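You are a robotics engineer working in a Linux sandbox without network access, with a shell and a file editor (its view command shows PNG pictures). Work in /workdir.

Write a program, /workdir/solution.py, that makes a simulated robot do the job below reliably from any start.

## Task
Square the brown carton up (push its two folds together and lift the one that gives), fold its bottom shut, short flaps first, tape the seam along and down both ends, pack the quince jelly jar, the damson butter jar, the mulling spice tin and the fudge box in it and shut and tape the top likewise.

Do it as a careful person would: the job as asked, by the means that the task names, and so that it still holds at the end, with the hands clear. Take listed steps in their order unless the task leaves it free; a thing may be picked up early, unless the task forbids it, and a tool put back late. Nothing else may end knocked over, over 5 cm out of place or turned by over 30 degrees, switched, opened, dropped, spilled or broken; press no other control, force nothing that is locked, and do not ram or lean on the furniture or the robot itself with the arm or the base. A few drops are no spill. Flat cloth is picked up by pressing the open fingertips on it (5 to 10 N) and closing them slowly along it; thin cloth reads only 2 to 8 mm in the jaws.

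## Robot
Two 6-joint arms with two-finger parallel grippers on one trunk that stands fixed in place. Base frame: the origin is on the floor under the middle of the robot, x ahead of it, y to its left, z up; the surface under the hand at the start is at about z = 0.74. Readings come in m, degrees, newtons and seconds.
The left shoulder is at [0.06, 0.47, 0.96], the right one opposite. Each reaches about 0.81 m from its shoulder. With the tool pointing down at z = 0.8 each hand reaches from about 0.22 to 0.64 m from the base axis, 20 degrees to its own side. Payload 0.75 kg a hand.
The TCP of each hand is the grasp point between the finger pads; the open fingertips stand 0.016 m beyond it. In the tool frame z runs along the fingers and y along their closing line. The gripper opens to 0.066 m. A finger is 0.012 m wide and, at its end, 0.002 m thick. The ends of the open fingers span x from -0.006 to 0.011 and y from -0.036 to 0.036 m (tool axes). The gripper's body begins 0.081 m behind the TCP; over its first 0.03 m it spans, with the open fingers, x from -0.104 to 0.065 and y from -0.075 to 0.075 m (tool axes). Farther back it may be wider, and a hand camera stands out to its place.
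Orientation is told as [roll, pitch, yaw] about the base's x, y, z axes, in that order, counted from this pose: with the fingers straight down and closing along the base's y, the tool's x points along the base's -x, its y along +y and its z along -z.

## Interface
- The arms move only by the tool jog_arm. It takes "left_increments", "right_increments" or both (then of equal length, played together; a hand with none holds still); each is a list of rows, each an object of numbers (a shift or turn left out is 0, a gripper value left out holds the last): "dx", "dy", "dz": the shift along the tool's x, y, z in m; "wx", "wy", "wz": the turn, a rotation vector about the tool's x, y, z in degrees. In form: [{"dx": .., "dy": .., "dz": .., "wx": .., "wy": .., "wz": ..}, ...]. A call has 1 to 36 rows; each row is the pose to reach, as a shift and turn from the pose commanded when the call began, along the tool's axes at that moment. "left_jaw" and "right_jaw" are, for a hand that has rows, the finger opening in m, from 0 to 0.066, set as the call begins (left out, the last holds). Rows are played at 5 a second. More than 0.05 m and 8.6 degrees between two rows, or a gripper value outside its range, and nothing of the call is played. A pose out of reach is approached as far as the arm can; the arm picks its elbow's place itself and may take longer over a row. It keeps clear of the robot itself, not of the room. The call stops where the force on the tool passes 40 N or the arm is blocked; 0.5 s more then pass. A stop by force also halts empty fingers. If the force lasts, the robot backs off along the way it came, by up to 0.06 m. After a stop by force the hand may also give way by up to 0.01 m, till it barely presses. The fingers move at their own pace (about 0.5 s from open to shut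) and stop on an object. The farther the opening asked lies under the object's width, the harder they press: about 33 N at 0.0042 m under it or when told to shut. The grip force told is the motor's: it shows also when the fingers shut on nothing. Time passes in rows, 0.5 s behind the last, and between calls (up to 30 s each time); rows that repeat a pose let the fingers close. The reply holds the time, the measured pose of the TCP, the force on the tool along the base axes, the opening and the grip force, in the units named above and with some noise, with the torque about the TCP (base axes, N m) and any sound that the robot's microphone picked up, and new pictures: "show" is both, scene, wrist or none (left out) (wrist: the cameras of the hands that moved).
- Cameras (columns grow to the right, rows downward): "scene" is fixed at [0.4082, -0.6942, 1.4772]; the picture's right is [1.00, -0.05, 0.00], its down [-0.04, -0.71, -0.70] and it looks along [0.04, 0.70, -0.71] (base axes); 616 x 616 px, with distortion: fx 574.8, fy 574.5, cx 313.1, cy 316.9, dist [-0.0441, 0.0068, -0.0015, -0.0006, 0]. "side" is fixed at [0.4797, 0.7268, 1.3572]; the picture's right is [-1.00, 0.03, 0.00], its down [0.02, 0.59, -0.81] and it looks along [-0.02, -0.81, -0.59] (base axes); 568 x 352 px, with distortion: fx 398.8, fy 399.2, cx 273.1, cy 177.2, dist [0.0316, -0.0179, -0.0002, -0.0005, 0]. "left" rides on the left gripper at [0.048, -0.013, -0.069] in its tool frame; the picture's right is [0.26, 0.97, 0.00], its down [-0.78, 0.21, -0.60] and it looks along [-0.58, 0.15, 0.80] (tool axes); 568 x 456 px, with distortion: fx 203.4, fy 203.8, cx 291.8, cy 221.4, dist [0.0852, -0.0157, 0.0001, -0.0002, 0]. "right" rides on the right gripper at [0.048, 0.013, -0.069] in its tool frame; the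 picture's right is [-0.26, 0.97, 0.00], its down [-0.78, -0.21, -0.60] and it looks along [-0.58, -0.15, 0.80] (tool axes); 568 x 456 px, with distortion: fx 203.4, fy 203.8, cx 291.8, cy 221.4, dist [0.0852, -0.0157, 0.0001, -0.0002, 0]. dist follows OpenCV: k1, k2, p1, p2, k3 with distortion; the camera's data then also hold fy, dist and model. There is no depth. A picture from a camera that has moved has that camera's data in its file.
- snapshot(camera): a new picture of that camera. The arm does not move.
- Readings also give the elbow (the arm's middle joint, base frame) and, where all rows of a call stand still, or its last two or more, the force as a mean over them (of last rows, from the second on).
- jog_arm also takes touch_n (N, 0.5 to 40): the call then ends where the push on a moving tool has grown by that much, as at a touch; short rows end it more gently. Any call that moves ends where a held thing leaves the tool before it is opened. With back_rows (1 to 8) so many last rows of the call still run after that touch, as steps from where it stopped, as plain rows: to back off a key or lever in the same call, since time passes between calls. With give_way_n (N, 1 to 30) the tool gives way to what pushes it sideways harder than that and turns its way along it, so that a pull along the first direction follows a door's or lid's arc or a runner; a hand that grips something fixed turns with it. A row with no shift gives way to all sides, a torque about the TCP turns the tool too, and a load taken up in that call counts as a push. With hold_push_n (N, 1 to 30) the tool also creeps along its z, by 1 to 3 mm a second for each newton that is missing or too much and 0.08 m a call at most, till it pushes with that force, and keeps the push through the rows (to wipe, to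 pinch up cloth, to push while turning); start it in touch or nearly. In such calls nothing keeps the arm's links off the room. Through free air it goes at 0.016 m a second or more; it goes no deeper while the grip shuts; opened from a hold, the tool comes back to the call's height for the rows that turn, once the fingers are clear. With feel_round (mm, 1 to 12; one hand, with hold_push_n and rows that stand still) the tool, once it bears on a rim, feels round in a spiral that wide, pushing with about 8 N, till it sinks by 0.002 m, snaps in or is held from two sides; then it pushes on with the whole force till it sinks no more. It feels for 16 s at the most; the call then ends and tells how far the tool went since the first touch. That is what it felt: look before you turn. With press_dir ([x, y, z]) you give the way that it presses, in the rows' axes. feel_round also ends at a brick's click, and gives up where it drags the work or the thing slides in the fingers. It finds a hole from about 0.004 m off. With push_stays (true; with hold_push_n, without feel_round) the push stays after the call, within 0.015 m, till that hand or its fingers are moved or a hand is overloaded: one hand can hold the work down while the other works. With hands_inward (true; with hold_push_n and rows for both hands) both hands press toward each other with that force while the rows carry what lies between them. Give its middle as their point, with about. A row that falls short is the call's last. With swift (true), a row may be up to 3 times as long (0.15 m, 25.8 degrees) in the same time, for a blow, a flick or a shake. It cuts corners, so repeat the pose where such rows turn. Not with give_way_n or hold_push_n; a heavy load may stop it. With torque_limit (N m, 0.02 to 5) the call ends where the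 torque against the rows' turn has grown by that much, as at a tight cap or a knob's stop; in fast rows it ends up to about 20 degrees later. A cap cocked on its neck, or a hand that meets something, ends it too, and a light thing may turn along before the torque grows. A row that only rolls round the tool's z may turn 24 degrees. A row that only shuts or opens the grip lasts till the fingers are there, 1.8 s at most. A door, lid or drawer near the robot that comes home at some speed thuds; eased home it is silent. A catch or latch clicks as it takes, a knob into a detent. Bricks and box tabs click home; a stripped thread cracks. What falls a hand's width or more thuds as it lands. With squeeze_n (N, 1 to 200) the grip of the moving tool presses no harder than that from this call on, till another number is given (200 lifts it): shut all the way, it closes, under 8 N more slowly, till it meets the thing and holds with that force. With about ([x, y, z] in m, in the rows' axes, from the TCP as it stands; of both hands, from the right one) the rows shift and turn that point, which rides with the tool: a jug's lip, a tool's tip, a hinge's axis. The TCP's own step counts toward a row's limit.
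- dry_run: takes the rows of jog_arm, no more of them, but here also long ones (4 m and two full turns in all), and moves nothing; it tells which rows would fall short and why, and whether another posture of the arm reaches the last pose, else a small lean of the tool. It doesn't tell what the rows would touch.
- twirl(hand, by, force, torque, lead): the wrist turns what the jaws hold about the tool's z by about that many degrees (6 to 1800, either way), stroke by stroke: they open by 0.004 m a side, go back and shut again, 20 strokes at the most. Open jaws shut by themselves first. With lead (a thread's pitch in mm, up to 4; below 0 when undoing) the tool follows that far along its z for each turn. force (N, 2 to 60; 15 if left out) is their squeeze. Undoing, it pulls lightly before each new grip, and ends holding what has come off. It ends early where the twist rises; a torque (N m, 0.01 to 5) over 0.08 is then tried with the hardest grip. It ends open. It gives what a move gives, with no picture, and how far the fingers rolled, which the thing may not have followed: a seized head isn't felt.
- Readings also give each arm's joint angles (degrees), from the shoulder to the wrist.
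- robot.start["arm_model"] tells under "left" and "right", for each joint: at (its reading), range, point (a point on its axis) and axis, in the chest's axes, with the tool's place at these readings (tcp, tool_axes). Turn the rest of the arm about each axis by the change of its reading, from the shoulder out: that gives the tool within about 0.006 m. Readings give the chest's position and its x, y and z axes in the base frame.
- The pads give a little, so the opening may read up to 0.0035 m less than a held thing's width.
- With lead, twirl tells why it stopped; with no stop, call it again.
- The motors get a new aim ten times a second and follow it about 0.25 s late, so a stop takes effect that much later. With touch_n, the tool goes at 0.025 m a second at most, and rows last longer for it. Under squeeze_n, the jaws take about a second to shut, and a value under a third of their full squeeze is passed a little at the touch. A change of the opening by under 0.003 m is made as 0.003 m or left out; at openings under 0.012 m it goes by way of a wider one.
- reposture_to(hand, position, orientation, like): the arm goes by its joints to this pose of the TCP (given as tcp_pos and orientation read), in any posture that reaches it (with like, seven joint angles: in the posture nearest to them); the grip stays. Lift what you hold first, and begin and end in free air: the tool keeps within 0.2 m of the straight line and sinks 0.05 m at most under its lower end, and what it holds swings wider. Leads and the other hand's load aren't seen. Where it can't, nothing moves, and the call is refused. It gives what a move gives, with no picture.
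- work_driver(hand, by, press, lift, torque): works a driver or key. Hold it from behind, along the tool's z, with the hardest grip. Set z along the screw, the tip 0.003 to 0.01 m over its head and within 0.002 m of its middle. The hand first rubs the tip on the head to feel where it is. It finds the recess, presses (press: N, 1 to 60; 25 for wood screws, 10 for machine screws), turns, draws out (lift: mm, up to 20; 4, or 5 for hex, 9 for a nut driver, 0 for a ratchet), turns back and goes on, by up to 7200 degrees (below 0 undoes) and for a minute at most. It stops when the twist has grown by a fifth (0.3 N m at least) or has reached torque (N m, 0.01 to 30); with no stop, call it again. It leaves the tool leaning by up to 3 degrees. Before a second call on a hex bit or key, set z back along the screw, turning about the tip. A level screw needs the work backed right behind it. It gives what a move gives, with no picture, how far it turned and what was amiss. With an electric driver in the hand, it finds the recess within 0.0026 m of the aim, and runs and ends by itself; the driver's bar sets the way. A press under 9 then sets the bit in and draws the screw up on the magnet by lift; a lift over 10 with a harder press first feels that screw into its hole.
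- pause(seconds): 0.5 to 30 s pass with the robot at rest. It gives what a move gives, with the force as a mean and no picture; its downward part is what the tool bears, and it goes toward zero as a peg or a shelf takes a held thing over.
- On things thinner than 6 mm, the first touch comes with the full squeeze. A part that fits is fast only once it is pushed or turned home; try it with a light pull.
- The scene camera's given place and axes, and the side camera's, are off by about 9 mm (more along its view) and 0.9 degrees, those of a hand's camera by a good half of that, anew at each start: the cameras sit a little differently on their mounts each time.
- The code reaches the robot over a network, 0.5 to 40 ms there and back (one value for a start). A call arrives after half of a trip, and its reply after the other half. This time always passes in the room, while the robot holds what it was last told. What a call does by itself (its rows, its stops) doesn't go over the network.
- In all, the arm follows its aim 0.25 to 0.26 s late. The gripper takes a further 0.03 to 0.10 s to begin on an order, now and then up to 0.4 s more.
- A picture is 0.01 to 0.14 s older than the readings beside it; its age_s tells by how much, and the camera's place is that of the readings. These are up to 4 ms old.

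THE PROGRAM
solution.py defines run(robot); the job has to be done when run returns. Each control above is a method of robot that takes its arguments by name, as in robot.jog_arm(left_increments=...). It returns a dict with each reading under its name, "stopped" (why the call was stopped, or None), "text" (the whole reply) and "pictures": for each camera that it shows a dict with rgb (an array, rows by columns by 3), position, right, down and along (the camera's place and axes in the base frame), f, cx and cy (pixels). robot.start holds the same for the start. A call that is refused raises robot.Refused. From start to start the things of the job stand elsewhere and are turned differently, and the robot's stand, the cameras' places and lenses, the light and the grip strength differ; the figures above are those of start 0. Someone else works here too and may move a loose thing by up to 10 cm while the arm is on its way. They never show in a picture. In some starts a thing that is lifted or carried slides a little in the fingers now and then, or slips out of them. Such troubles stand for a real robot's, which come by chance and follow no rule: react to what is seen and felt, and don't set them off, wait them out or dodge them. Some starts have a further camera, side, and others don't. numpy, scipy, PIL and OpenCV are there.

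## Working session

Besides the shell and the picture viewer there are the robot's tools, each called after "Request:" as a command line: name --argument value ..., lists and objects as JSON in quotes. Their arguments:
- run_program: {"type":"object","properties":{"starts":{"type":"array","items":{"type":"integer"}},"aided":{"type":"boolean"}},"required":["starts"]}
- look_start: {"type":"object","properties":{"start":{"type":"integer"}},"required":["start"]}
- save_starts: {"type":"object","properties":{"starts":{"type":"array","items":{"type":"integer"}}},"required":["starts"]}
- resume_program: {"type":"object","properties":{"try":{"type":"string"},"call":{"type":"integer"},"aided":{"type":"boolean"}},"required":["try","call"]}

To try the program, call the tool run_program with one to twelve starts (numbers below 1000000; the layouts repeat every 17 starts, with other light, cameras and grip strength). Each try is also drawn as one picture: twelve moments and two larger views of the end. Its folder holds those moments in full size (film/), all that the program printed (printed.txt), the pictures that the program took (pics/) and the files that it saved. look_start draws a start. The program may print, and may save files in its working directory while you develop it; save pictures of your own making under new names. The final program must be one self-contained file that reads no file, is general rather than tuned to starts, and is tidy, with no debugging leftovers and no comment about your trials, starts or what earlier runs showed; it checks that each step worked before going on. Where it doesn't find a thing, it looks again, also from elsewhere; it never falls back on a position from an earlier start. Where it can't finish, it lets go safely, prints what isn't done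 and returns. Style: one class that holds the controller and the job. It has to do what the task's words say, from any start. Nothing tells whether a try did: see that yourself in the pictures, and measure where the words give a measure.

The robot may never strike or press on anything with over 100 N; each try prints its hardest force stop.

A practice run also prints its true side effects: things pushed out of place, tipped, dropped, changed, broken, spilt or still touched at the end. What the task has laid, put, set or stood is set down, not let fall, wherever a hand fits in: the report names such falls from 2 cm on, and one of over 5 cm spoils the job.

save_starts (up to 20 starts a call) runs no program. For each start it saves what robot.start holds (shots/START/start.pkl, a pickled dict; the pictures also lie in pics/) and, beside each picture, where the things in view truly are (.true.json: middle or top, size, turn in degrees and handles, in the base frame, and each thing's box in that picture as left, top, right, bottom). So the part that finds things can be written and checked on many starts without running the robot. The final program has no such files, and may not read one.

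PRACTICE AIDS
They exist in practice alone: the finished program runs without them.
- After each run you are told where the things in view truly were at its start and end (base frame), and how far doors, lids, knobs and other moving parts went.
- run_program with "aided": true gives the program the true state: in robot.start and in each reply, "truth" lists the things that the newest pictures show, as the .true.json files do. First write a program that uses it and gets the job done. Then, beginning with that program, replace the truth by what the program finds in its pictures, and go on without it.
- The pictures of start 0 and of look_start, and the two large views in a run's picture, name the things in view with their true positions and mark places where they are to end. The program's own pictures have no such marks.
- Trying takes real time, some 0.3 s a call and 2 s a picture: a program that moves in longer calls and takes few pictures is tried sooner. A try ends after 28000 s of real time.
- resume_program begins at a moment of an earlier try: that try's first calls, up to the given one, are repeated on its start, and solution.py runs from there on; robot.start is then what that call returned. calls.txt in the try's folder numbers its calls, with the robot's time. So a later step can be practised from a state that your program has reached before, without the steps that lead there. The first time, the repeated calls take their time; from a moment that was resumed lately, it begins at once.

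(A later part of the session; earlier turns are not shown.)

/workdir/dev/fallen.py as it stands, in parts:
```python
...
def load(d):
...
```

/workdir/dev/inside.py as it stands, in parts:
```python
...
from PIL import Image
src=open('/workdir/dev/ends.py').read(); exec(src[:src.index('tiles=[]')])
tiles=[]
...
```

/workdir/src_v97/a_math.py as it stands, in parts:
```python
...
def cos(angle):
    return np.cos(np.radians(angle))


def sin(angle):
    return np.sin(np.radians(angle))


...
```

View /tmp/m_ends.png

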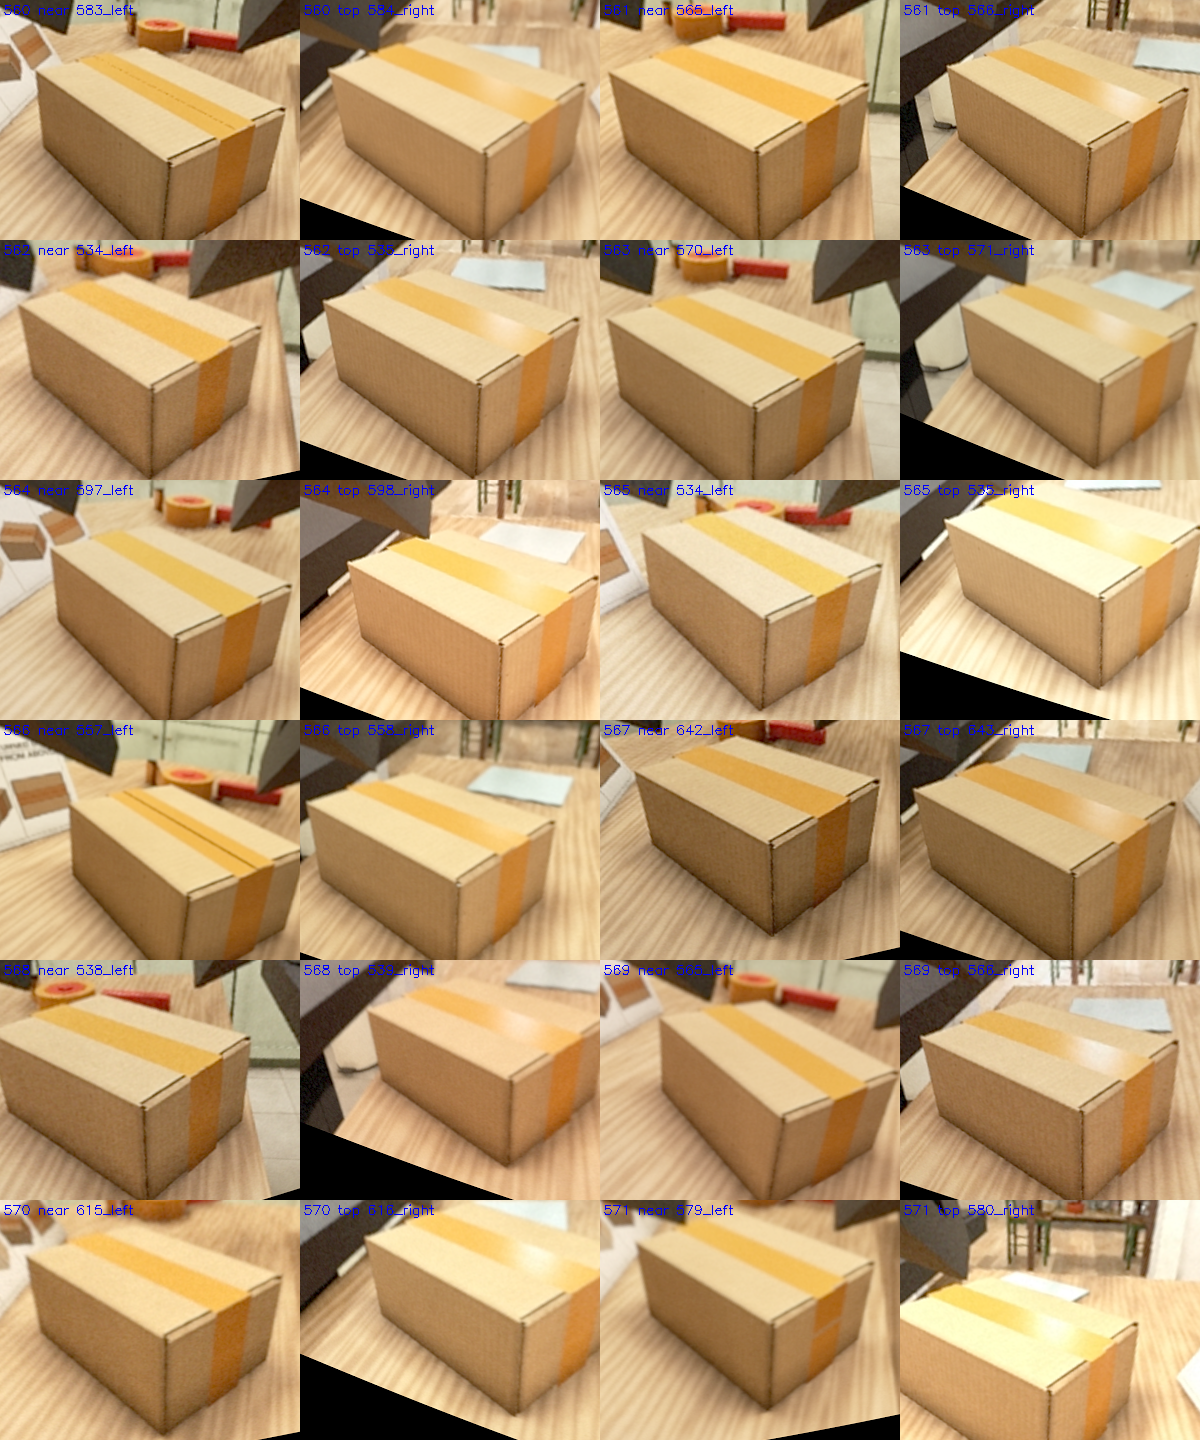

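View /tmp/m_in.png

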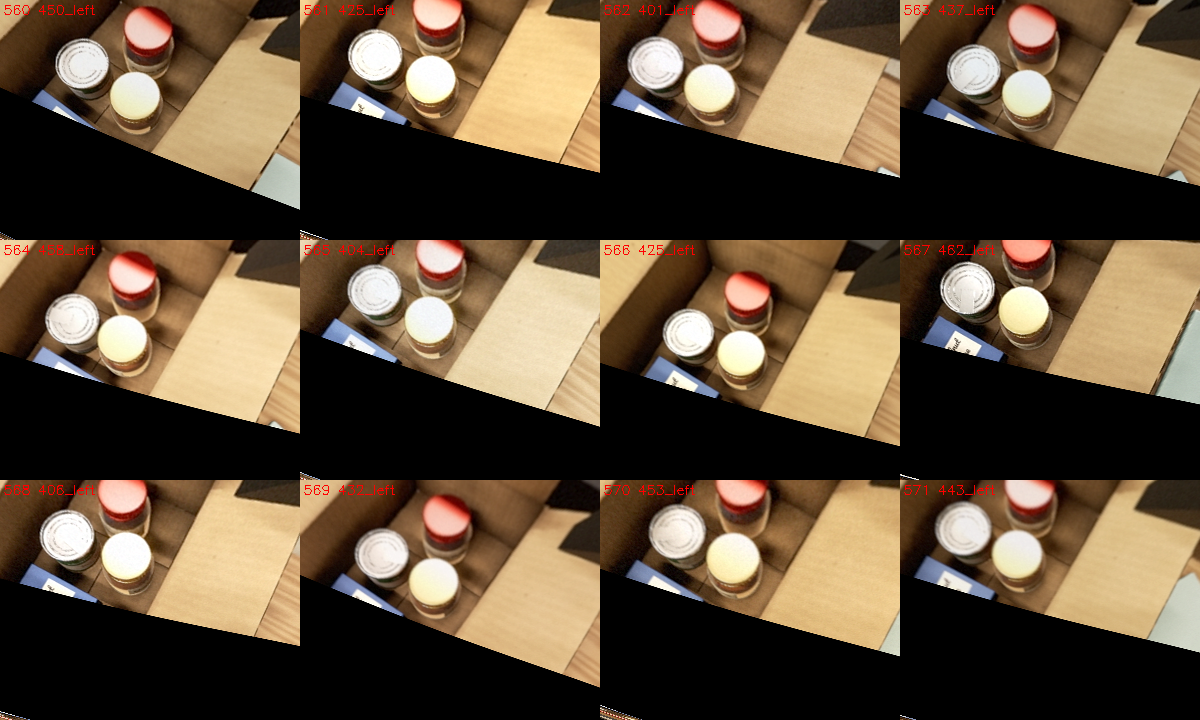

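```bash
cd /workdir; ls runs/099_start570 | head; grep -n -i "thud\|slip\|left the\|leaves" runs/099_start570/calls.txt | head; sed -n 325,360p src/c_sight.py; cat dev/pic.py | head -30; python3 - <<'E'
import json,glob,numpy as np,cv2
from PIL import Image
# plan views of the gun's place from the right hand's looks, and a face-on view of 571's near wall
def warp(png,o,u,v,nu,nv,cell):
    c=json.load(open(png[:-4]+'.json')); im=np.array(Image.open(png).convert('RGB'))
    p=np.array(c['position']); R=np.array([c['right'],c['down'],c['along']])
    U,V=np.meshgrid(np.arange(nu)*cell,np.arange(nv)*cell)
    pts=(np.array(o)+U[...,None]*np.array(u)+V[...,None]*np.array(v)-p)@R.T
    K=np.array([[c['f'],0,c['cx']],[0,c['fy'],c['cy']],[0,0,1]])
    px=cv2.projectPoints(pts.reshape(-1,3),np.zeros(3),np.zeros(3),K,np.array(c['dist'],float))[0].reshape(nv,nu,2).astype(np.float32)
    px[pts[...,2]<0.02]=-9
    return cv2.remap(im,px[...,0],px[...,1],cv2.INTER_CUBIC)
tiles=[]
for f in sorted(glob.glob('runs/099_start570/pics/*_right.png')):
    c=json.load(open(f[:-4]+'.json')); p=c['position']
    if p[1]<-0.5:
        o=warp(f,(0.65,-0.42,0.77),(0,-1,0),(-1,0,0),200,200,0.002)
        cv2.drawMarker(o,(int((0.626-0.42)/.002),int((0.65-0.43)/.002)),(0,0,255),0,14)
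        cv2.putText(o,f.split('/')[-1][:-4],(3,14),0,.45,(0,0,255),1); tiles.append(o)
print(len(tiles))
while len(tiles)%6: tiles.append(np.zeros_like(tiles[0]))
Image.fromarray(np.vstack([np.hstack(tiles[i:i+6]) for i in range(0,len(tiles),6)])).save('/tmp/g.png')
t=np.radians(146-180); al=np.array([np.cos(t),np.sin(t),0]); lf=np.array([-np.sin(t),np.cos(t),0])
out=[]
for s,mid in (('571',(0.29,-0.102)),('570',(0.299,-0.082))):
    f=sorted(glob.glob(f'runs/099_start{s}/pics/*_left.png'))[-1]
    o=warp(f,np.array([*mid,0.865])+0.12*lf,-lf,(0,0,-1),480,320,0.0005); out.append(np.uint8(255*(o/255.)**.6))
Image.fromarray(np.hstack(out)).save('/tmp/w.png')
E
```

```text
calls.txt
film
film.png
pics
printed.txt
solution.py
    def see_gun(self, near, reach):
        views = self.shoot('right', 'scene')
        _, place, yaw = self.locate(views, 'tape gun', near, reach, YAWS['tape gun'], 0.003)[0]
        score, place, yaw = self.refine(views, 'tape gun', place, yaw)
        if score > 0.7:
            self.gun = vec(*place, GUN_MIDDLE_HEIGHT), yaw
        return score > 0.7

    def see_gun_in_hand(self):
        """Finds how the gun sits in the jaws, from its red parts and its roll's rims in the hand's own picture."""
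        view, spread = self.shoot('right')[0], vec(0.004, 0.001, 0.002, 1.2, 2.5, 2.5)
        rgb, camera, (point, axes) = view['rgb'][:230], self.camera(view), self.pose('right')
        red = tints(rgb, view['wood'])['red'] * above(0.28, warmth(rgb)[0], 0.12) - 0.5 * above(rgb.max(axis=2), 25, 20)
        edges = edge_field(np.log(cv2.GaussianBlur(rgb, (0, 0), 1.2) + 14), 0.03) * view['maps'][:230, :, 4:]
        edges = cv2.GaussianBlur(np.float32(edges), (0, 0), 2)

        def cost(z):
            middle, gun = gun_in_hand(GUN_SEAT + z * spread)
            *parts, rims = (project(view, camera, point + (middle + part @ gun.T) @ axes.T)[0] for part in GUN_PARTS)
            mask = np.zeros(red.shape, np.uint8)
            for pixels in parts:
                cv2.fillConvexPoly(mask, cv2.convexHull(np.int32(16 * pixels)), 1, cv2.LINE_8, 4)
            found = cv2.remap(edges, np.float32(rims[:, 1:] + rims[:, :-1]) / 2, None, cv2.INTER_LINEAR) @ (1, -1j)
            across = 1j * unit(np.diff(rims, axis=1)) @ (1, 1j)
            return np.sum(np.log(1 + z ** 2)) - np.sum(red[mask > 0]) / 60 - np.sum(found * across ** 2).real

        def search(start, size):
            simplex = start + np.r_[np.zeros((1, 6)), size * np.eye(6)]
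            return minimize(cost, start, method='Nelder-Mead',
                            options={'initial_simplex': simplex, 'maxfev': 600, 'xatol': 0.02, 'fatol': 0.05})

        starts = ((vec(0, 0, 1, 0, 5, 1), 1.5), (np.zeros(6), -3), ((self.gun_seat - GUN_SEAT) / spread, 1))
        best = min((search(*start) for start in starts), key=lambda result: result.fun)
        if best.fun > -40:
            raise RuntimeError('the tape gun is not seen in the jaws')
        self.gun_seat = GUN_SEAT + best.x * spread
"pic.py run:look[:cam] ... -> /tmp/m.png"
import sys,pickle,glob,numpy as np
from PIL import Image
T=[]
for a in sys.argv[1:]:
    r,k,*c=a.split(':'); d='/workdir/runs/'+r; l=pickle.load(open(d+'/looks.pkl','rb'))[int(k)]; c=c[0] if c else next(iter(l['pics']))
    for f in sorted(glob.glob(f'{d}/pics/*_{c}.png')):
        im=Image.open(f).convert('RGB')
        if int(np.array(im).sum())==l['pics'][c]['sum']: T.append(np.array(im.resize((426,342)))); break
while len(T)%3: T.append(T[0]*0)
Image.fromarray(np.vstack([np.hstack(T[i:i+3]) for i in range(0,len(T),3)])).save('/tmp/m.png')
8
```

View /tmp/g.png

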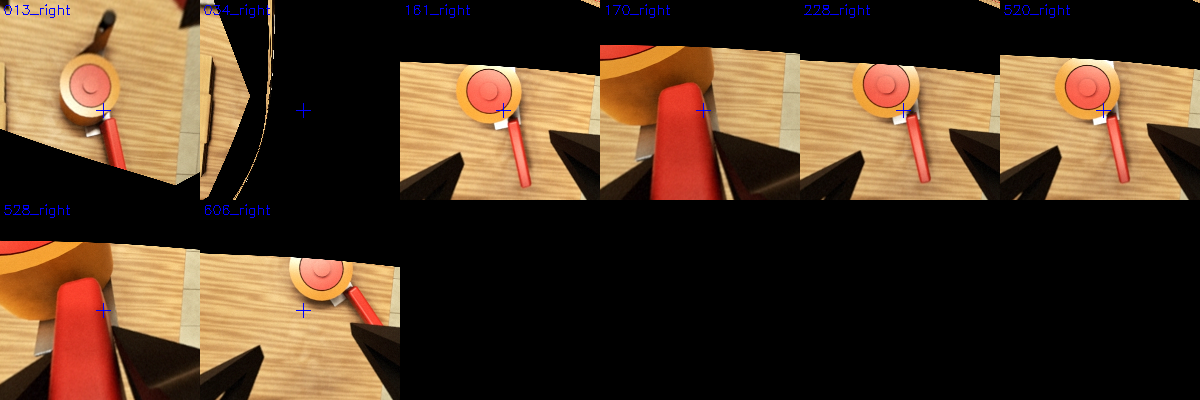

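View /tmp/w.png

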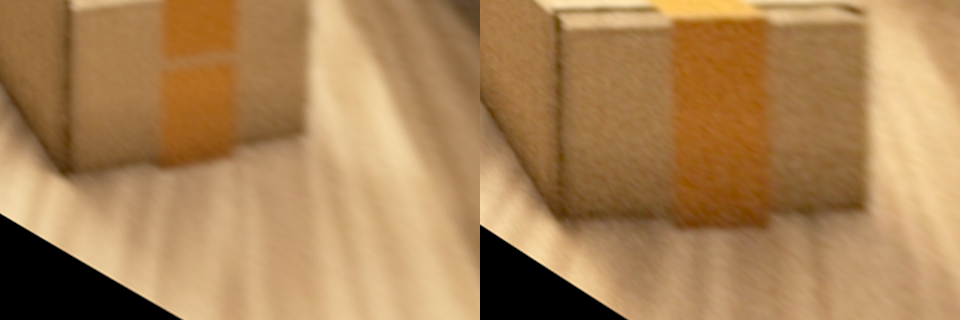

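```bash
cd /workdir; python3 - <<'E'
import json,glob,numpy as np,cv2
from PIL import Image
def view(png,target,size=520,span=.3):
    c=json.load(open(png[:-4]+'.json')); im=np.array(Image.open(png).convert('RGB'))
    p=np.array(c['position']); R=np.array([c['right'],c['down'],c['along']])
    d=target-p; dist=np.linalg.norm(d); z=d/dist; x=np.cross(z,[0,0,1]); x/=np.linalg.norm(x); y=np.cross(z,x)
    u,v=np.meshgrid(np.linspace(-.5,.5,size)*span,np.linspace(-.5,.5,size)*span)
    pts=(d+u[...,None]*x+v[...,None]*y)@R.T
    K=np.array([[c['f'],0,c['cx']],[0,c['fy'],c['cy']],[0,0,1]])
    px=cv2.projectPoints(pts.reshape(-1,3),np.zeros(3),np.zeros(3),K,np.array(c['dist'],float))[0].reshape(*u.shape,2).astype(np.float32)
    px[pts[...,2]<0.02]=-9
    return cv2.remap(im,px[...,0],px[...,1],cv2.INTER_CUBIC)
T=np.array([0.638,-0.181,0.873]); C=[]
for f in glob.glob('runs/098_start557/pics/*_left.png')+glob.glob('runs/098_start557/pics/*_right.png'):
    c=json.load(open(f[:-4]+'.json')); d=T-np.array(c['position']); n=np.linalg.norm(d)
    if d@np.array(c['along'])/n>0.75 and d[0]/n>0.6: C.append((n,f))
C.sort(); print(C[:6])
Image.fromarray(np.hstack([view(f,T,400) for n,f in C[:6:2]])).save('/tmp/l.png')
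E
sed -n 28,60p src/d_job.py; grep -n "gun_lifted" src/*.py | grep -v "^src/x_\|d_job"; grep -n "def move" -A42 src/b_motion.py; grep -n "rips" src/b_motion.py
```

```text
[(np.float64(0.23178062904393026), 'runs/098_start557/pics/468_right.png'), (np.float64(0.2437231626251391), 'runs/098_start557/pics/475_right.png'), (np.float64(0.2792198596088752), 'runs/098_start557/pics/112_right.png'), (np.float64(0.2875401884954519), 'runs/098_start557/pics/500_right.png'), (np.float64(0.28968101422081494), 'runs/098_start557/pics/120_right.png'), (np.float64(0.3135552263956064), 'runs/098_start557/pics/459_right.png')]
    # ---------------------------------------------------------------- the job

    def attempt(self, action):
        """Runs an action and tells whether it went through."""
        try:
            action()
        except RuntimeError as trouble:
            print('Trying again, as', trouble)
            return False
        return True

    def retry(self, action, recover, tries=3):
        """Runs an action; after trouble it recovers and begins again."""
        for _ in range(tries - 1):
            if self.attempt(action):
                return
            recover()
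        action()

    def back_off(self, hand):
        """Takes a hand straight up from the work; it opens first unless it holds something."""
        if not self.held[hand]:
            self.grip(hand, OPEN, squeeze_n=200)
        pose = self.pose(hand)
        self.move(**{hand: raised(pose, np.clip(0.96 - pose[0][2], 0.02, 0.14))})

    def way_off(self, hand):
        """A hand's way off the standing carton: back along its fingers and up over the flaps."""
        point, axes = self.pose(hand)
        point = point - 0.02 * axes[:, 2]
        return [(point, axes), (vec(*point[:2], max(point[2], self.rim + 0.11)), axes)]

    def stand_back(self):
src/b_motion.py:17:        self.gun_lifted = False
src/b_motion.py:94:            errors = self.state[JOINTS[hand]] + friction_lag(hand, joints, sense, self.gun_lifted and hand == 'right')
src/b_motion.py:152:        self.gun_lifted = self.gun_lifted and name != 'tape gun'
src/w_dev.py:125:        if self.gun_lifted and self.T.get('red tape gun', {}).get('tilt', 0) > 65:
117:    def move(self, step=0.028, hold=0, swing=False, left=None, right=None, **orders):
118-        """Takes the hands through a pose or a list of poses."""
119-        targets = {hand: poses for hand, poses in zip(HANDS, (left, right)) if poses is not None}
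120-        paths, planned, count = self.plan(targets, step, hold, swing)
121-        done = 0
122-        while done < count:
123-            rows = {hand + '_increments': [self.row(hand, command[0]) for command in commands[done:done + 36]]
124-                    for hand, commands in planned.items()}
125-            stop = self.call('jog_arm', **rows, **orders).get('stopped')
126-            if stop:
127-                self.after_stop(stop, [hand for hand in HANDS if hand not in paths])
128-                done = min(done + int(stop.split('row ')[1].split()[0]), count - 1)
129-                return self.move(step, **{hand: path[done:] for hand, path in paths.items()})
130-            done = min(done + 36, count)
131-            for hand, path in paths.items():
132-                self.sent[hand], self.joints[hand], self.sense[hand] = planned[hand][done - 1]
133-                self.goal[hand] = path[done - 1]
134-                if np.abs(self.true_joints(hand) - self.joints[hand]).max() > 45:
135-                    self.joints[hand] = self.true_joints(hand)
136-        for hand in self.slackened.intersection(paths) if swing else ():
137-            self.repose(hand, self.goal[hand])
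138-
139-    def after_stop(self, stop, idle):
140-        """A stop slackens both arms: an idle one presses again. What an idle hand loses is missed later."""
141-        goals, self.slackened = dict(self.goal), set(HANDS)
142-        for hand in HANDS:
143-            self.sent[hand], self.goal[hand] = self.read_pose(hand), self.pose(hand)
144-            self.joints[hand] = self.true_joints(hand)
145-        culprit = 'left' if 'left hand' in stop else 'right'
146-        for hand in idle:
147-            if hand != culprit:
148-                self.move(**{hand: goals[hand]})
149-        if 'held thing left' not in stop:
150-            raise RuntimeError(f'the {culprit} arm was blocked')
151-        name, self.held[culprit] = self.held[culprit], None
152-        self.gun_lifted = self.gun_lifted and name != 'tape gun'
153-        if name and culprit not in idle:
154-            raise RuntimeError(f'the {name} slipped out of the fingers')
155-
156-    def repose(self, hand, pose):
157-        """Goes to a pose from any posture, which also tells exactly what the arm is commanded."""
158-        self.joints[hand] = self.reach(hand, pose, None)
159-        point, axes = self.sent[hand] = self.commands(hand, [pose])[0][0]
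18:        self.rips, self.most_rips, self.aside = 0, 0, 0.0
23:        """Calls the robot, and counts the rips with which tape has come off the roll since it last parted."""
31:                self.rips = self.rips + 1 if sound == 'rip' else 0
32:                self.most_rips = max(self.most_rips, self.rips)
```

View /tmp/l.png

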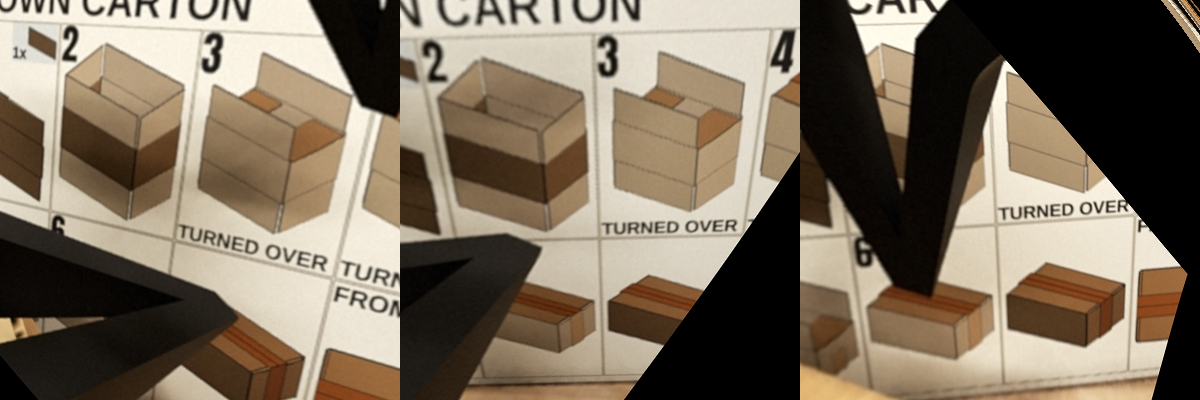

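```bash
cd /workdir; sed -n 317,324p src/c_sight.py; sed -n 20,36p src/b_motion.py; head -c 400 runs/099_start571/calls.txt; echo; tail -32 runs/099_start571/calls.txt | cut -c1-150; grep -n "tape_tint\|strip_is_whole" -A6 src/w_dev.py | head -40; sed -n 60,116p src/b_motion.py
```

```text
    def tape_tint(self, view, places):
        """By how much the seam's lane is more orange than the card to either side of it, at each place (a, h)."""
        points = np.array([[self.at(a, b, h) for b in (-0.055, -0.045, -0.008, 0.008, 0.045, 0.055)]
                           for a, h in places])
        rgb = cv2.remap(view['rgb'], np.float32(project(view, self.camera(view), points)[0]), None, cv2.INTER_LINEAR)
        tint = np.log((rgb[..., 0] + 8) / (rgb[..., 2] + 8)).reshape(-1, 3, 2).mean(axis=2)
        return tint[:, 1] - np.maximum(tint[:, 0], tint[:, 2])

    # ---------------------------------------------------------------- moving

    def call(self, control, **arguments):
        """Calls the robot, and counts the rips with which tape has come off the roll since it last parted."""
        try:
            reply = getattr(self.robot, control)(**arguments)
        except self.robot.Refused as refusal:
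            raise RuntimeError(f'the robot refused a move ({refusal})') from refusal
        self.reading = {**self.reading, 'stopped': None, **reply}
        for line in reply.get('text', '').splitlines():
            for sound in re.findall(r'\b(rip|snap)\b', line) if line.startswith('heard') else ():
                self.rips = self.rips + 1 if sound == 'rip' else 0
                self.most_rips = max(self.most_rips, self.rips)
        return reply

    def read_pose(self, hand):
        axes = Rotation.from_euler('xyz', self.reading[hand + '_orientation'], degrees=True).as_matrix() @ TOOL_DOWN
1 2.1 s jog_arm
2 2.8 s reposture_to
3 3.5 s reposture_to
4 3.5 s snapshot
5 3.6 s snapshot
6 3.6 s snapshot
7 3.6 s snapshot
8 11.0 s jog_arm
9 11.0 s snapshot
10 11.0 s snapshot
11 11.0 s snapshot
12 12.1 s snapshot
13 12.1 s snapshot
14 16.4 s jog_arm
15 17.5 s jog_arm
16 18.2 s jog_arm
17 18.9 s jog_arm
18 19.6 s jog_arm
19 20.3 s jog_arm
20 22.2 s jog_arm
21 24.3 s jog_arm
22 24.3 s snapshot

516 608.0 s snapshot
517 609.3 s jog_arm
518 609.3 s snapshot
519 610.6 s jog_arm
520 610.6 s snapshot
521 612.1 s jog_arm
522 612.1 s snapshot
523 613.8 s jog_arm
524 613.8 s snapshot
525 615.3 s jog_arm
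526 616.4 s jog_arm
527 617.7 s jog_arm
528 622.1 s jog_arm
529 622.1 s snapshot
530 622.1 s snapshot
531 622.1 s snapshot
532 622.1 s snapshot
533 630.2 s jog_arm
534 631.9 s jog_arm
535 635.6 s jog_arm
536 637.1 s jog_arm
537 639.0 s jog_arm
538 639.0 s snapshot
539 639.1 s snapshot
540 647.7 s jog_arm
541 650.0 s jog_arm
542 650.0 s snapshot
543 650.0 s snapshot
544 650.1 s snapshot
545 650.1 s snapshot
546 650.5 s snapshot
547 650.5 s snapshot
114:    def tape_tint(self, view, places):
115:        r = super().tape_tint(view, places)
116:        more = super().tape_tint(view, [(places[0][0], -h) for h in np.arange(0.005, 0.105, 0.005)]) if len(places) == 3 else r
117-        self.say('   tint', view['name'], np.round(100 * r.min()), np.round(100 * more).astype(int).tolist()); return r
118-
119-    def inspect(self):
120-        self.move(right=[(self.at(0.1, -0.2, 0.15), aim(self.turn + 90, 20)), (self.at(0.17, -0.1, 0.05), aim(self.turn + 100, 25))], swing=True)
121-        self.shoot('right', 'scene')
122-
        return joints

    def straight_path(self, hand, poses, step):
        path, (point, axes) = [], self.goal[hand]
        for end_point, end_axes in poses:
            turn = to_rotvec(axes.T @ end_axes)
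            count = max(1, int(np.ceil(max(np.linalg.norm(end_point - point) / step, np.linalg.norm(turn) / 6.2))))
            path += [(point + (end_point - point) * part, axes @ from_rotvec(turn * part))
                     for part in np.arange(1, count + 1) / count]
            point, axes = end_point, end_axes
        return path

    def swinging_path(self, hand, poses, step):
        """Straight lines for the fingertips on which the tool turns evenly by the joints, for long ways."""
        path, point, joints, parts = [], self.goal[hand][0], self.joints[hand], np.linspace(0, 1, 31)
        for pose in poses:
            change, shift = self.reach(hand, pose, None) - joints, pose[0] - point
            samples = [forward(hand, joints + change * part)[1] for part in parts]
            least = max(np.linalg.norm(shift) / 30 / step, np.abs(change).max() / 30 / 12)
            rows = np.cumsum([0] + [max(least, np.linalg.norm(to_rotvec(a.T @ b)) / 6.5)
                                    for a, b in zip(samples, samples[1:])])
            count = max(1, int(np.ceil(rows[-1])))
            path += [(point + shift * part, forward(hand, joints + change * part)[1])
                     for part in np.interp(np.arange(1, count + 1) / count * rows[-1], rows, parts)]
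            point, joints = pose[0], joints + change
        return path

    def commands(self, hand, path):
        """For each pose of a path: the pose to send, the joint angles and their sense of turning."""
        joints, sense, result = self.joints[hand], self.sense[hand], []
        for pose in path:
            following = self.reach(hand, pose, joints)
            sense = np.clip(sense + (following - joints) / 0.25, -1, 1)
            joints = following
            errors = self.state[JOINTS[hand]] + friction_lag(hand, joints, sense, self.gun_lifted and hand == 'right')
            result.append((forward(hand, np.clip(joints - errors, *(JOINT_RANGE + vec(0.5, -0.5)).T)), joints, sense))
        return result

    def row(self, hand, pose):
        point, axes = self.sent[hand]
        shift = axes.T @ (pose[0] - point - TCP_TO_TIP * (pose[1][:, 2] - axes[:, 2]))
        return dict(zip(('dx', 'dy', 'dz', 'wx', 'wy', 'wz'), map(float, [*shift, *to_rotvec(axes.T @ pose[1])])))

    def plan(self, targets, step, hold, swing):
        """Paths of equal length for the hands and their commands, in rows that are short enough."""
        draw = self.swinging_path if swing else self.straight_path
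        paths = {hand: draw(hand, poses if isinstance(poses, list) else [poses], step)
                 for hand, poses in targets.items()}
        count = max(map(len, paths.values())) + hold
        paths = {hand: path + path[-1:] * (count - len(path)) for hand, path in paths.items()}
        planned = {hand: self.commands(hand, path) for hand, path in paths.items()}
        for hand, commands in planned.items():
            points = [self.sent[hand][0]] + [command[0][0] for command in commands]
            if np.linalg.norm(np.diff(points, axis=0), axis=1).max() > 0.046 and step > 0.008:
                return self.plan(targets, 0.75 * step, hold, swing)
        return paths, planned, count
```

```bash
cd /workdir; python3 - <<'E'
import glob,re,numpy as np
rows=[]
for f in sorted(glob.glob('runs/*/out.txt')):
    step=0
    for l in open(f):
        m=re.match(r'=== (\d+)',l)
        if m: step=int(m[1])
        m=re.match(r'\s+tint (\w+) \S+ (\[.*\])',l)
        if m:
            v=eval(m[2])
            if len(v)==20: rows.append((f.split('/')[1],step,m[1],np.array(v)))
top=[r for r in rows if r[1]>12]; bot=[r for r in rows if r[1]<=12]
print(len(top),len(bot))
def dip(v): return v[4:11].min()/np.median(v[2:14])
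d=np.array([dip(r[3]) for r in top]); print(np.percentile(d,[0,1,2,5,10,50]).round(2))
for r in sorted(top,key=lambda r:dip(r[3]))[:10]: print(r[0],r[2],round(dip(r[3]),2),r[3].tolist())
def length(v): return 5*(np.argmax((v<0.5*np.median(v[2:6]))&(np.arange(20)>3))+1)
L=np.array([length(r[3]) for r in bot]); print(dict(zip(*np.unique(L,return_counts=True))))
for r in sorted(bot,key=lambda r:length(r[3]))[:8]: print(r[0],r[2],r[3].tolist())
E
```

```text
38 160
[0.77 0.79 0.81 0.83 0.85 0.94]
082_start456 left 0.77 [83, 62, 54, 47, 47, 44, 41, 40, 50, 63, 68, 70, 66, 66, 68, 69, 72, 72, 69, 47]
083_start466 left 0.82 [99, 87, 84, 74, 72, 69, 67, 60, 57, 61, 66, 70, 70, 76, 75, 80, 79, 82, 83, 76]
082_start450 left 0.83 [108, 82, 82, 76, 72, 70, 68, 72, 81, 91, 88, 82, 83, 83, 79, 77, 68, 64, 81, 77]
083_start468 right 0.85 [77, 65, 69, 69, 71, 78, 78, 84, 84, 86, 85, 93, 96, 101, 96, 96, 95, 99, 99, 88]
082_start450 left 0.85 [108, 85, 86, 74, 78, 76, 67, 72, 85, 87, 83, 85, 77, 80, 76, 70, 72, 80, 73, 76]
082_start451 right 0.85 [43, 53, 51, 52, 53, 56, 61, 63, 66, 61, 65, 70, 66, 70, 73, 74, 75, 69, 66, 50]
082_start452 right 0.86 [51, 55, 59, 58, 59, 62, 64, 68, 71, 70, 70, 78, 81, 83, 83, 87, 92, 95, 85, 72]
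083_start462 right 0.86 [61, 56, 58, 60, 63, 66, 69, 73, 73, 77, 77, 83, 91, 92, 93, 92, 92, 95, 91, 96]
083_start462 left 0.89 [148, 117, 117, 107, 109, 104, 98, 100, 101, 107, 90, 93, 101, 93, 92, 92, 86, 76, 78, 79]
083_start461 left 0.9 [129, 91, 88, 89, 82, 83, 80, 73, 79, 82, 81, 81, 80, 77, 73, 69, 65, 66, 49, 99]
{np.int64(40): np.int64(2), np.int64(60): np.int64(150), np.int64(65): np.int64(8)}
094_start407 right [83, 86, 84, 83, 82, 80, 61, 19, 1, -2, -2, -2, -1, -2, -1, -3, 0, -4, -1, -2]
097_start428 left [142, 129, 130, 125, 128, 126, 121, 35, -1, -1, 0, -1, -1, -1, -2, 0, -1, -2, 0, -1]
082_start450 left [139, 121, 111, 107, 114, 104, 99, 104, 102, 106, 80, 40, 11, 1, -4, -4, 0, -1, -5, -1]
082_start450 right [77, 80, 78, 74, 75, 77, 76, 77, 77, 75, 56, 28, 7, -2, -2, -2, -2, -3, -3, -2]
082_start451 left [122, 120, 113, 115, 114, 115, 114, 115, 115, 114, 90, 38, 6, -1, -2, -2, -1, -3, -1, -1]
082_start451 right [57, 70, 66, 70, 67, 67, 71, 64, 62, 63, 47, 23, 6, -1, -3, -4, -3, -4, -2, -3]
082_start452 left [121, 126, 123, 120, 118, 119, 120, 121, 120, 108, 77, 32, 7, -1, -3, -3, -2, -1, -2, -2]
082_start452 right [73, 79, 77, 78, 79, 77, 77, 77, 77, 73, 58, 33, 12, 2, -1, -3, -4, -3, -2, -2]
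```

```bash
cd /workdir; grep -n "def view_of" -A6 src/c_sight.py; grep -n "def read_view\|def prepare\|'rgb'" src/a_eyes.py | head; python3 - <<'E'
import json,glob,numpy as np,cv2
from PIL import Image
def warp(png,o,u,v,nu,nv,cell):
    c=json.load(open(png[:-4]+'.json')); im=np.float32(Image.open(png).convert('RGB'))
    p=np.array(c['position']); R=np.array([c['right'],c['down'],c['along']])
    U,V=np.meshgrid(np.arange(nu)*cell,np.arange(nv)*cell)
    pts=(np.array(o)+U[...,None]*np.array(u)+V[...,None]*np.array(v)-p)@R.T
    K=np.array([[c['f'],0,c['cx']],[0,c['fy'],c['cy']],[0,0,1]])
    px=cv2.projectPoints(pts.reshape(-1,3),np.zeros(3),np.zeros(3),K,np.array(c['dist'],float))[0].reshape(nv,nu,2).astype(np.float32)
    return cv2.remap(im,px[...,0],px[...,1],cv2.INTER_LINEAR)
t=np.radians(146-180); lf=np.array([-np.sin(t),np.cos(t),0])
for s,mid,col in (('571',(0.29,-0.102),199),('570',(0.299,-0.082),240)):
    f=sorted(glob.glob(f'runs/099_start{s}/pics/*_left.png'))[-1]
    o=warp(f,np.array([*mid,0.865])+0.12*lf,-lf,(0,0,-1),480,320,0.0005)
    T=np.log((o[...,0]+8)/(o[...,2]+8)); G=np.log((o[...,1]+8)/(o[...,2]+8)); B=np.log(o[...,2]+8)
    p=(T[:,col-14]+T[:,col+14])/2-np.maximum(T[:,col-80:col-60].mean(1),T[:,col+60:col+80].mean(1))
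    print(s,np.round(100*p[20:130:3]).astype(int).tolist())
E
```

```text
13:    def view_of(self, name, picture):
14-        view = {**prepare(picture, self.gains[name], name not in HANDS), 'name': name}
15-        if name in HANDS:
16-            view.update(joints=self.read_joints(name), tool=self.read_pose(name))
17-        return view
18-
19-    def shoot(self, *names):
52:    rgb = cv2.blur(picture['rgb'].astype(np.float32), (3, 3))
58:def prepare(picture, gain, fixed):
65:    rgb = cv2.undistort(np.ascontiguousarray(picture['rgb']), lens, np.array(picture.get('dist', np.zeros(5)), float))
76:    return {'rgb': rgb, 'focal': focal, 'middle': middle,
106:    size = vec(*view['rgb'].shape[1::-1])
199:    return [cv2.remap(image, pixels, None, cv2.INTER_LINEAR) for image in (view['rgb'], view['maps'][..., 4])]
571 [123, 117, 115, 113, 106, 110, 109, 109, 104, 92, 77, 57, 39, 30, 31, 39, 61, 80, 91, 100, 109, 108, 95, 91, 94, 92, 93, 92, 95, 97, 92, 87, 85, 80, 86, 90, 92]
570 [110, 150, 121, 117, 91, 90, 100, 102, 89, 85, 91, 99, 103, 111, 111, 116, 102, 94, 109, 113, 107, 96, 107, 104, 102, 98, 86, 90, 95, 102, 107, 104, 91, 93, 99, 91, 92]
```

```bash
cd /workdir; python3 - <<'E'
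import json,glob,numpy as np
for f in sorted(glob.glob('runs/099_start567/pics/*.png')):
    n=int(f.split('/')[-1][:3])
    if n>=535 and f.endswith('right.png'):
        c=json.load(open(f[:-4]+'.json')); print(n,np.round(1000*np.array(c['position'])).astype(int).tolist(),end='; ')
E
echo; ls runs/099_start567/pics | awk -F_ '$1>=535' | grep -v right | tr '\n' ' '; echo; grep -c "ran off the seam" runs/0[7-9]*/printed.txt | grep -v ":0" | head -20;  grep -l "near wall" runs/0[89]*/printed.txt | wc -l; ls -d runs/0[89]* | wc -l
```

```text
537 [531, -618, 1046]; 539 [436, -273, 1104]; 551 [407, -255, 1077]; 553 [374, -234, 1071]; 565 [207, -333, 1135]; 567 [438, -279, 1096]; 578 [411, -260, 1066]; 580 [374, -235, 1065]; 589 [206, -331, 1132]; 591 [438, -278, 1095]; 602 [411, -260, 1068]; 604 [375, -237, 1067]; 609 [82, -59, 969]; 612 [92, -67, 950]; 614 [96, -70, 949]; 616 [99, -72, 954]; 619 [103, -75, 958]; 621 [105, -75, 940]; 623 [105, -75, 926]; 630 [205, -338, 1129]; 635 [471, -592, 996]; 641 [465, -503, 1004]; 643 [465, -503, 1004]; 
562_scene.json 562_scene.png 563_side.json 563_side.png 564_left.json 564_left.png 586_scene.json 586_scene.png 587_side.json 587_side.png 588_left.json 588_left.png 627_scene.json 627_scene.png 628_side.json 628_side.png 629_left.json 629_left.png 636_scene.json 636_scene.png 638_scene.json 638_scene.png 639_side.json 639_side.png 640_left.json 640_left.png 642_left.json 642_left.png 
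runs/079_start432/printed.txt:2
runs/099_start567/printed.txt:2
2
157
```

```bash
cd /workdir; python3 - <<'E'
import json,glob,numpy as np,cv2
from PIL import Image
exec(open('dev/ends.py').read().split('tiles=[]')[0].split('from PIL import Image')[1])
T=np.array([.385,-.155,.82]); d='runs/099_start567/pics/'
tiles=[]
for n in ('553_right','562_scene','564_left','580_right','586_scene','588_left','604_right','627_scene','629_left'):
    o=view(d+n+'.png',T,400,.36); cv2.putText(o,n,(3,14),0,.5,(0,0,255),1); tiles.append(o)
Image.fromarray(np.vstack([np.hstack(tiles[i:i+3]) for i in range(0,9,3)])).save('/tmp/m.png')
E
grep -n -B14 -A3 "ran off" runs/079_start432/out.txt | cut -c1-150 | head -60
```

```text
112-[153] tape_far_wall:1491 t=192.4 S(402,-127,866) A-21 t90 sk-0 F90 L90 N90 R89 |r e=[  9 -10   2] F=[  5  -2 -13] w=23 HEARD rip roller[130  -2 -4
113-[154] tape_far_wall:1491 t=193.7 S(402,-127,866) A-21 t90 sk-0 F90 L90 N90 R89 |r e=[ 9 -9  2] F=[24  6  1] w=23 HEARD rip roller[131  -1 -34]/[-2
114-[155] tape_far_wall:1491 t=195.1 S(402,-127,866) A-21 t90 sk-0 F90 L90 N90 R89 |r e=[ 9 -9  2] F=[24  6  0] w=23 roller[129  -1 -24]/[-20   1   1]
115-[156] tape_far_wall:1491 t=196.4 S(402,-127,866) A-21 t90 sk-0 F90 L90 N90 R89 |r e=[ 9 -9  1] F=[19  5 -4] w=23 HEARD rip roller[131  -1 -14]/[-2
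116-[157] tape_far_wall:1493 t=197.5 S(402,-127,866) A-21 t90 sk-0 F90 L90 N90 R89 |r e=[ 9 -9  2] F=[21  6  1] w=23 roller[129   0  -3]/[-21   1   0]
117-[158] tape_seam:1501 t=200.6 S(402,-127,866) A-21 t90 sk-0 F90 L90 N90 R90 |r e=[ 1 -4 20] F=[13  5 11] w=22 HEARD rip,rip roller[66 -3 15]/[-6  9
118-   seat#19 [-1.  0. -2.  0.  2.  0.]  roller[66 -3 15]/[-6  0  1] l13 k-1
119-[160] hold_beside_seam:1520 t=202.1 S(402,-127,866) A-21 t90 sk-0 F90 L90 N90 R90 |l e=[-1  0 -2] F=[ 1 -2 -6] w=66 roller[66 -3 15]/[-6  0  1] l1
120-[161] hold_beside_seam:1521 t=205.7 S(402,-127,866) A-21 t90 sk-0 F90 L90 N90 R90 |l e=[-1  0  1] F=[ 2 -3  4] w=66 roller[66 -3 15]/[-7  0  1] l1
121-[162] hold_beside_seam:1523 t=207.2 S(402,-127,866) A-21 t90 sk-0 F90 L90 N90 R90 |l e=[ 5 -8 40] F=[  9 -10  21] w=40 roller[64 -3 15]/[-6  0  1]
122-[163] tape_seam:1507 t=210.5 S(402,-127,866) A-21 t90 sk-0 F90 L90 N90 R90 |r e=[ 3 -4 26] F=[ 7  8 12] w=22 HEARD rip,rip roller[-81  17  15]/[-8
123-[164] tape_seam:1510 t=211.2 S(402,-127,866) A-21 t90 sk-0 F90 L90 N90 R90 |r e=[ 3 -4 25] F=[ 7  8 13] w=22 roller[-93  15  15]/[-7  3  2] l17 k1
124-[165] tape_seam:1510 t=212.0 S(402,-127,866) A-21 t90 sk-0 F90 L90 N90 R90 |r e=[ 3 -4 25] F=[ 6  9 13] w=22 roller[-100   16   15]/[-8  3  2] l18
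125-[166] tape_seam:1510 t=212.7 S(402,-127,866) A-21 t90 sk-0 F90 L90 N90 R90 |r e=[-1 -5 19] F=[2 1 2] w=22 HEARD snap roller[-119    9    8]/[-8  5
126:   RETRY the tape ran off the seam
127-[167] lift_gun:1471 t=215.2 S(402,-127,866) A-21 t90 sk-0 F90 L90 N90 R90 |r e=[ 2  0 -2] F=[  3 -14 -10] w=22 roller[-152   -3   24]/[-6  3  0] l
128-[168] lift_gun:1472 t=218.1 S(402,-127,866) A-21 t90 sk-0 F90 L90 N90 R90 |r e=[ 1  1 -3] F=[ -7  -3 -15] w=22 roller[ -15 -173   76]/[-4  4  1] l
129-   see#20 ag[57 25  0 10] 0.5s [ 400 -124] A-21 sk-0 fl[91 91 91 91] ERR[-2  3  0  0][1 1 1 1]
--
133-[176] tape_far_wall:1488 t=224.2 S(402,-127,866) A-21 t90 sk-0 F90 L90 N90 R90 |r e=[ 1  2 -1] F=[2 2 3] w=22 roller[148   6 -57]/[-6  3  1] l15 k
134-[177] tape_far_wall:1489 t=225.0 S(402,-127,866) A-21 t90 sk-0 F90 L90 N90 R90 |r e=[ 3 -3 -2] F=[-13  -7 -10] w=22 roller[130   3 -58]/[-5  2  1]
135-[178] tape_far_wall:1491 t=226.1 S(402,-127,866) A-21 t90 sk-0 F90 L90 N90 R90 |r e=[ 9 -8  0] F=[-12  -8  -9] w=22 roller[131   2 -59]/[-20  -2  
136-[179] tape_far_wall:1491 t=227.2 S(402,-127,866) A-21 t90 sk-0 F90 L90 N90 R90 |r e=[ 8 -9  1] F=[  7  -2 -12] w=23 HEARD rip roller[130   2 -47]/
137-[180] tape_far_wall:1491 t=228.5 S(402,-127,866) A-21 t90 sk-0 F90 L90 N90 R90 |r e=[ 9 -9  2] F=[23  5  0] w=23 HEARD rip roller[130   6 -35]/[-2
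138-[181] tape_far_wall:1491 t=229.9 S(402,-127,866) A-21 t90 sk-0 F90 L90 N90 R90 |r e=[ 8 -9  2] F=[21  5 -2] w=23 roller[131   6 -25]/[-23  -4   1]
139-[182] tape_far_wall:1491 t=231.2 S(402,-127,866) A-21 t90 sk-0 F90 L90 N90 R90 |r e=[ 8 -9  2] F=[22  5  1] w=23 HEARD rip roller[132   6 -13]/[-2
140-[183] tape_far_wall:1493 t=232.3 S(402,-127,866) A-21 t90 sk-0 F90 L90 N90 R90 |r e=[ 8 -8  2] F=[21  6  1] w=23 roller[131   9  -2]/[-23  -7  -1]
141-[184] tape_seam:1501 t=235.4 S(402,-127,866) A-21 t90 sk-0 F90 L90 N90 R90 |r e=[ 1 -3 22] F=[13  6  9] w=22 HEARD rip roller[69 13 16]/[-9 -7  1]
142-   seat#22 [-0. -0. -2.  0.  1.  0.]  roller[69 13 16]/[-9  0  1] l14 k0
143-[186] tape_seam:1507 t=239.1 S(402,-127,866) A-21 t90 sk-0 F90 L90 N90 R90 |r e=[ 3 -3 26] F=[ 6  8 13] w=22 HEARD snap,rip,rip,rip roller[-81   4
144-[187] tape_seam:1510 t=239.9 S(402,-127,866) A-21 t90 sk-0 F90 L90 N90 R90 |r e=[ 4 -4 25] F=[ 7  7 10] w=22 roller[-92   6  15]/[-9  1  2] l18 k1
145-[188] tape_seam:1510 t=240.6 S(402,-127,866) A-21 t90 sk-0 F90 L90 N90 R90 |r e=[ 4 -4 25] F=[ 6  6 10] w=22 roller[-97   5  15]/[-11   2   2] l18
146-[189] tape_seam:1510 t=241.3 S(402,-127,866) A-21 t90 sk-0 F90 L90 N90 R90 |r e=[ 0 -5 18] F=[ 1  0 -1] w=22 roller[-116   -1    7]/[-9  1  2] l16
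147:   RETRY the tape ran off the seam
148-[190] lift_gun:1471 t=243.7 S(402,-127,866) A-21 t90 sk-0 F90 L90 N90 R90 |r e=[ 2 -1 -2] F=[  2 -14 -10] w=22 roller[-150   -3   22]/[-8  3  0] l
149-[191] lift_gun:1472 t=246.9 S(402,-127,866) A-21 t90 sk-0 F90 L90 N90 R90 |r e=[ 1  0 -1] F=[ -7  -2 -14] w=22 HEARD snap roller[ -14 -171   77]/[
150-   see#23 ag[53 13  5  6] 0.4s [ 399 -124] A-21 sk-0 fl[91 91 91 91] ERR[-3  3  0  0][1 1 1 1]
```

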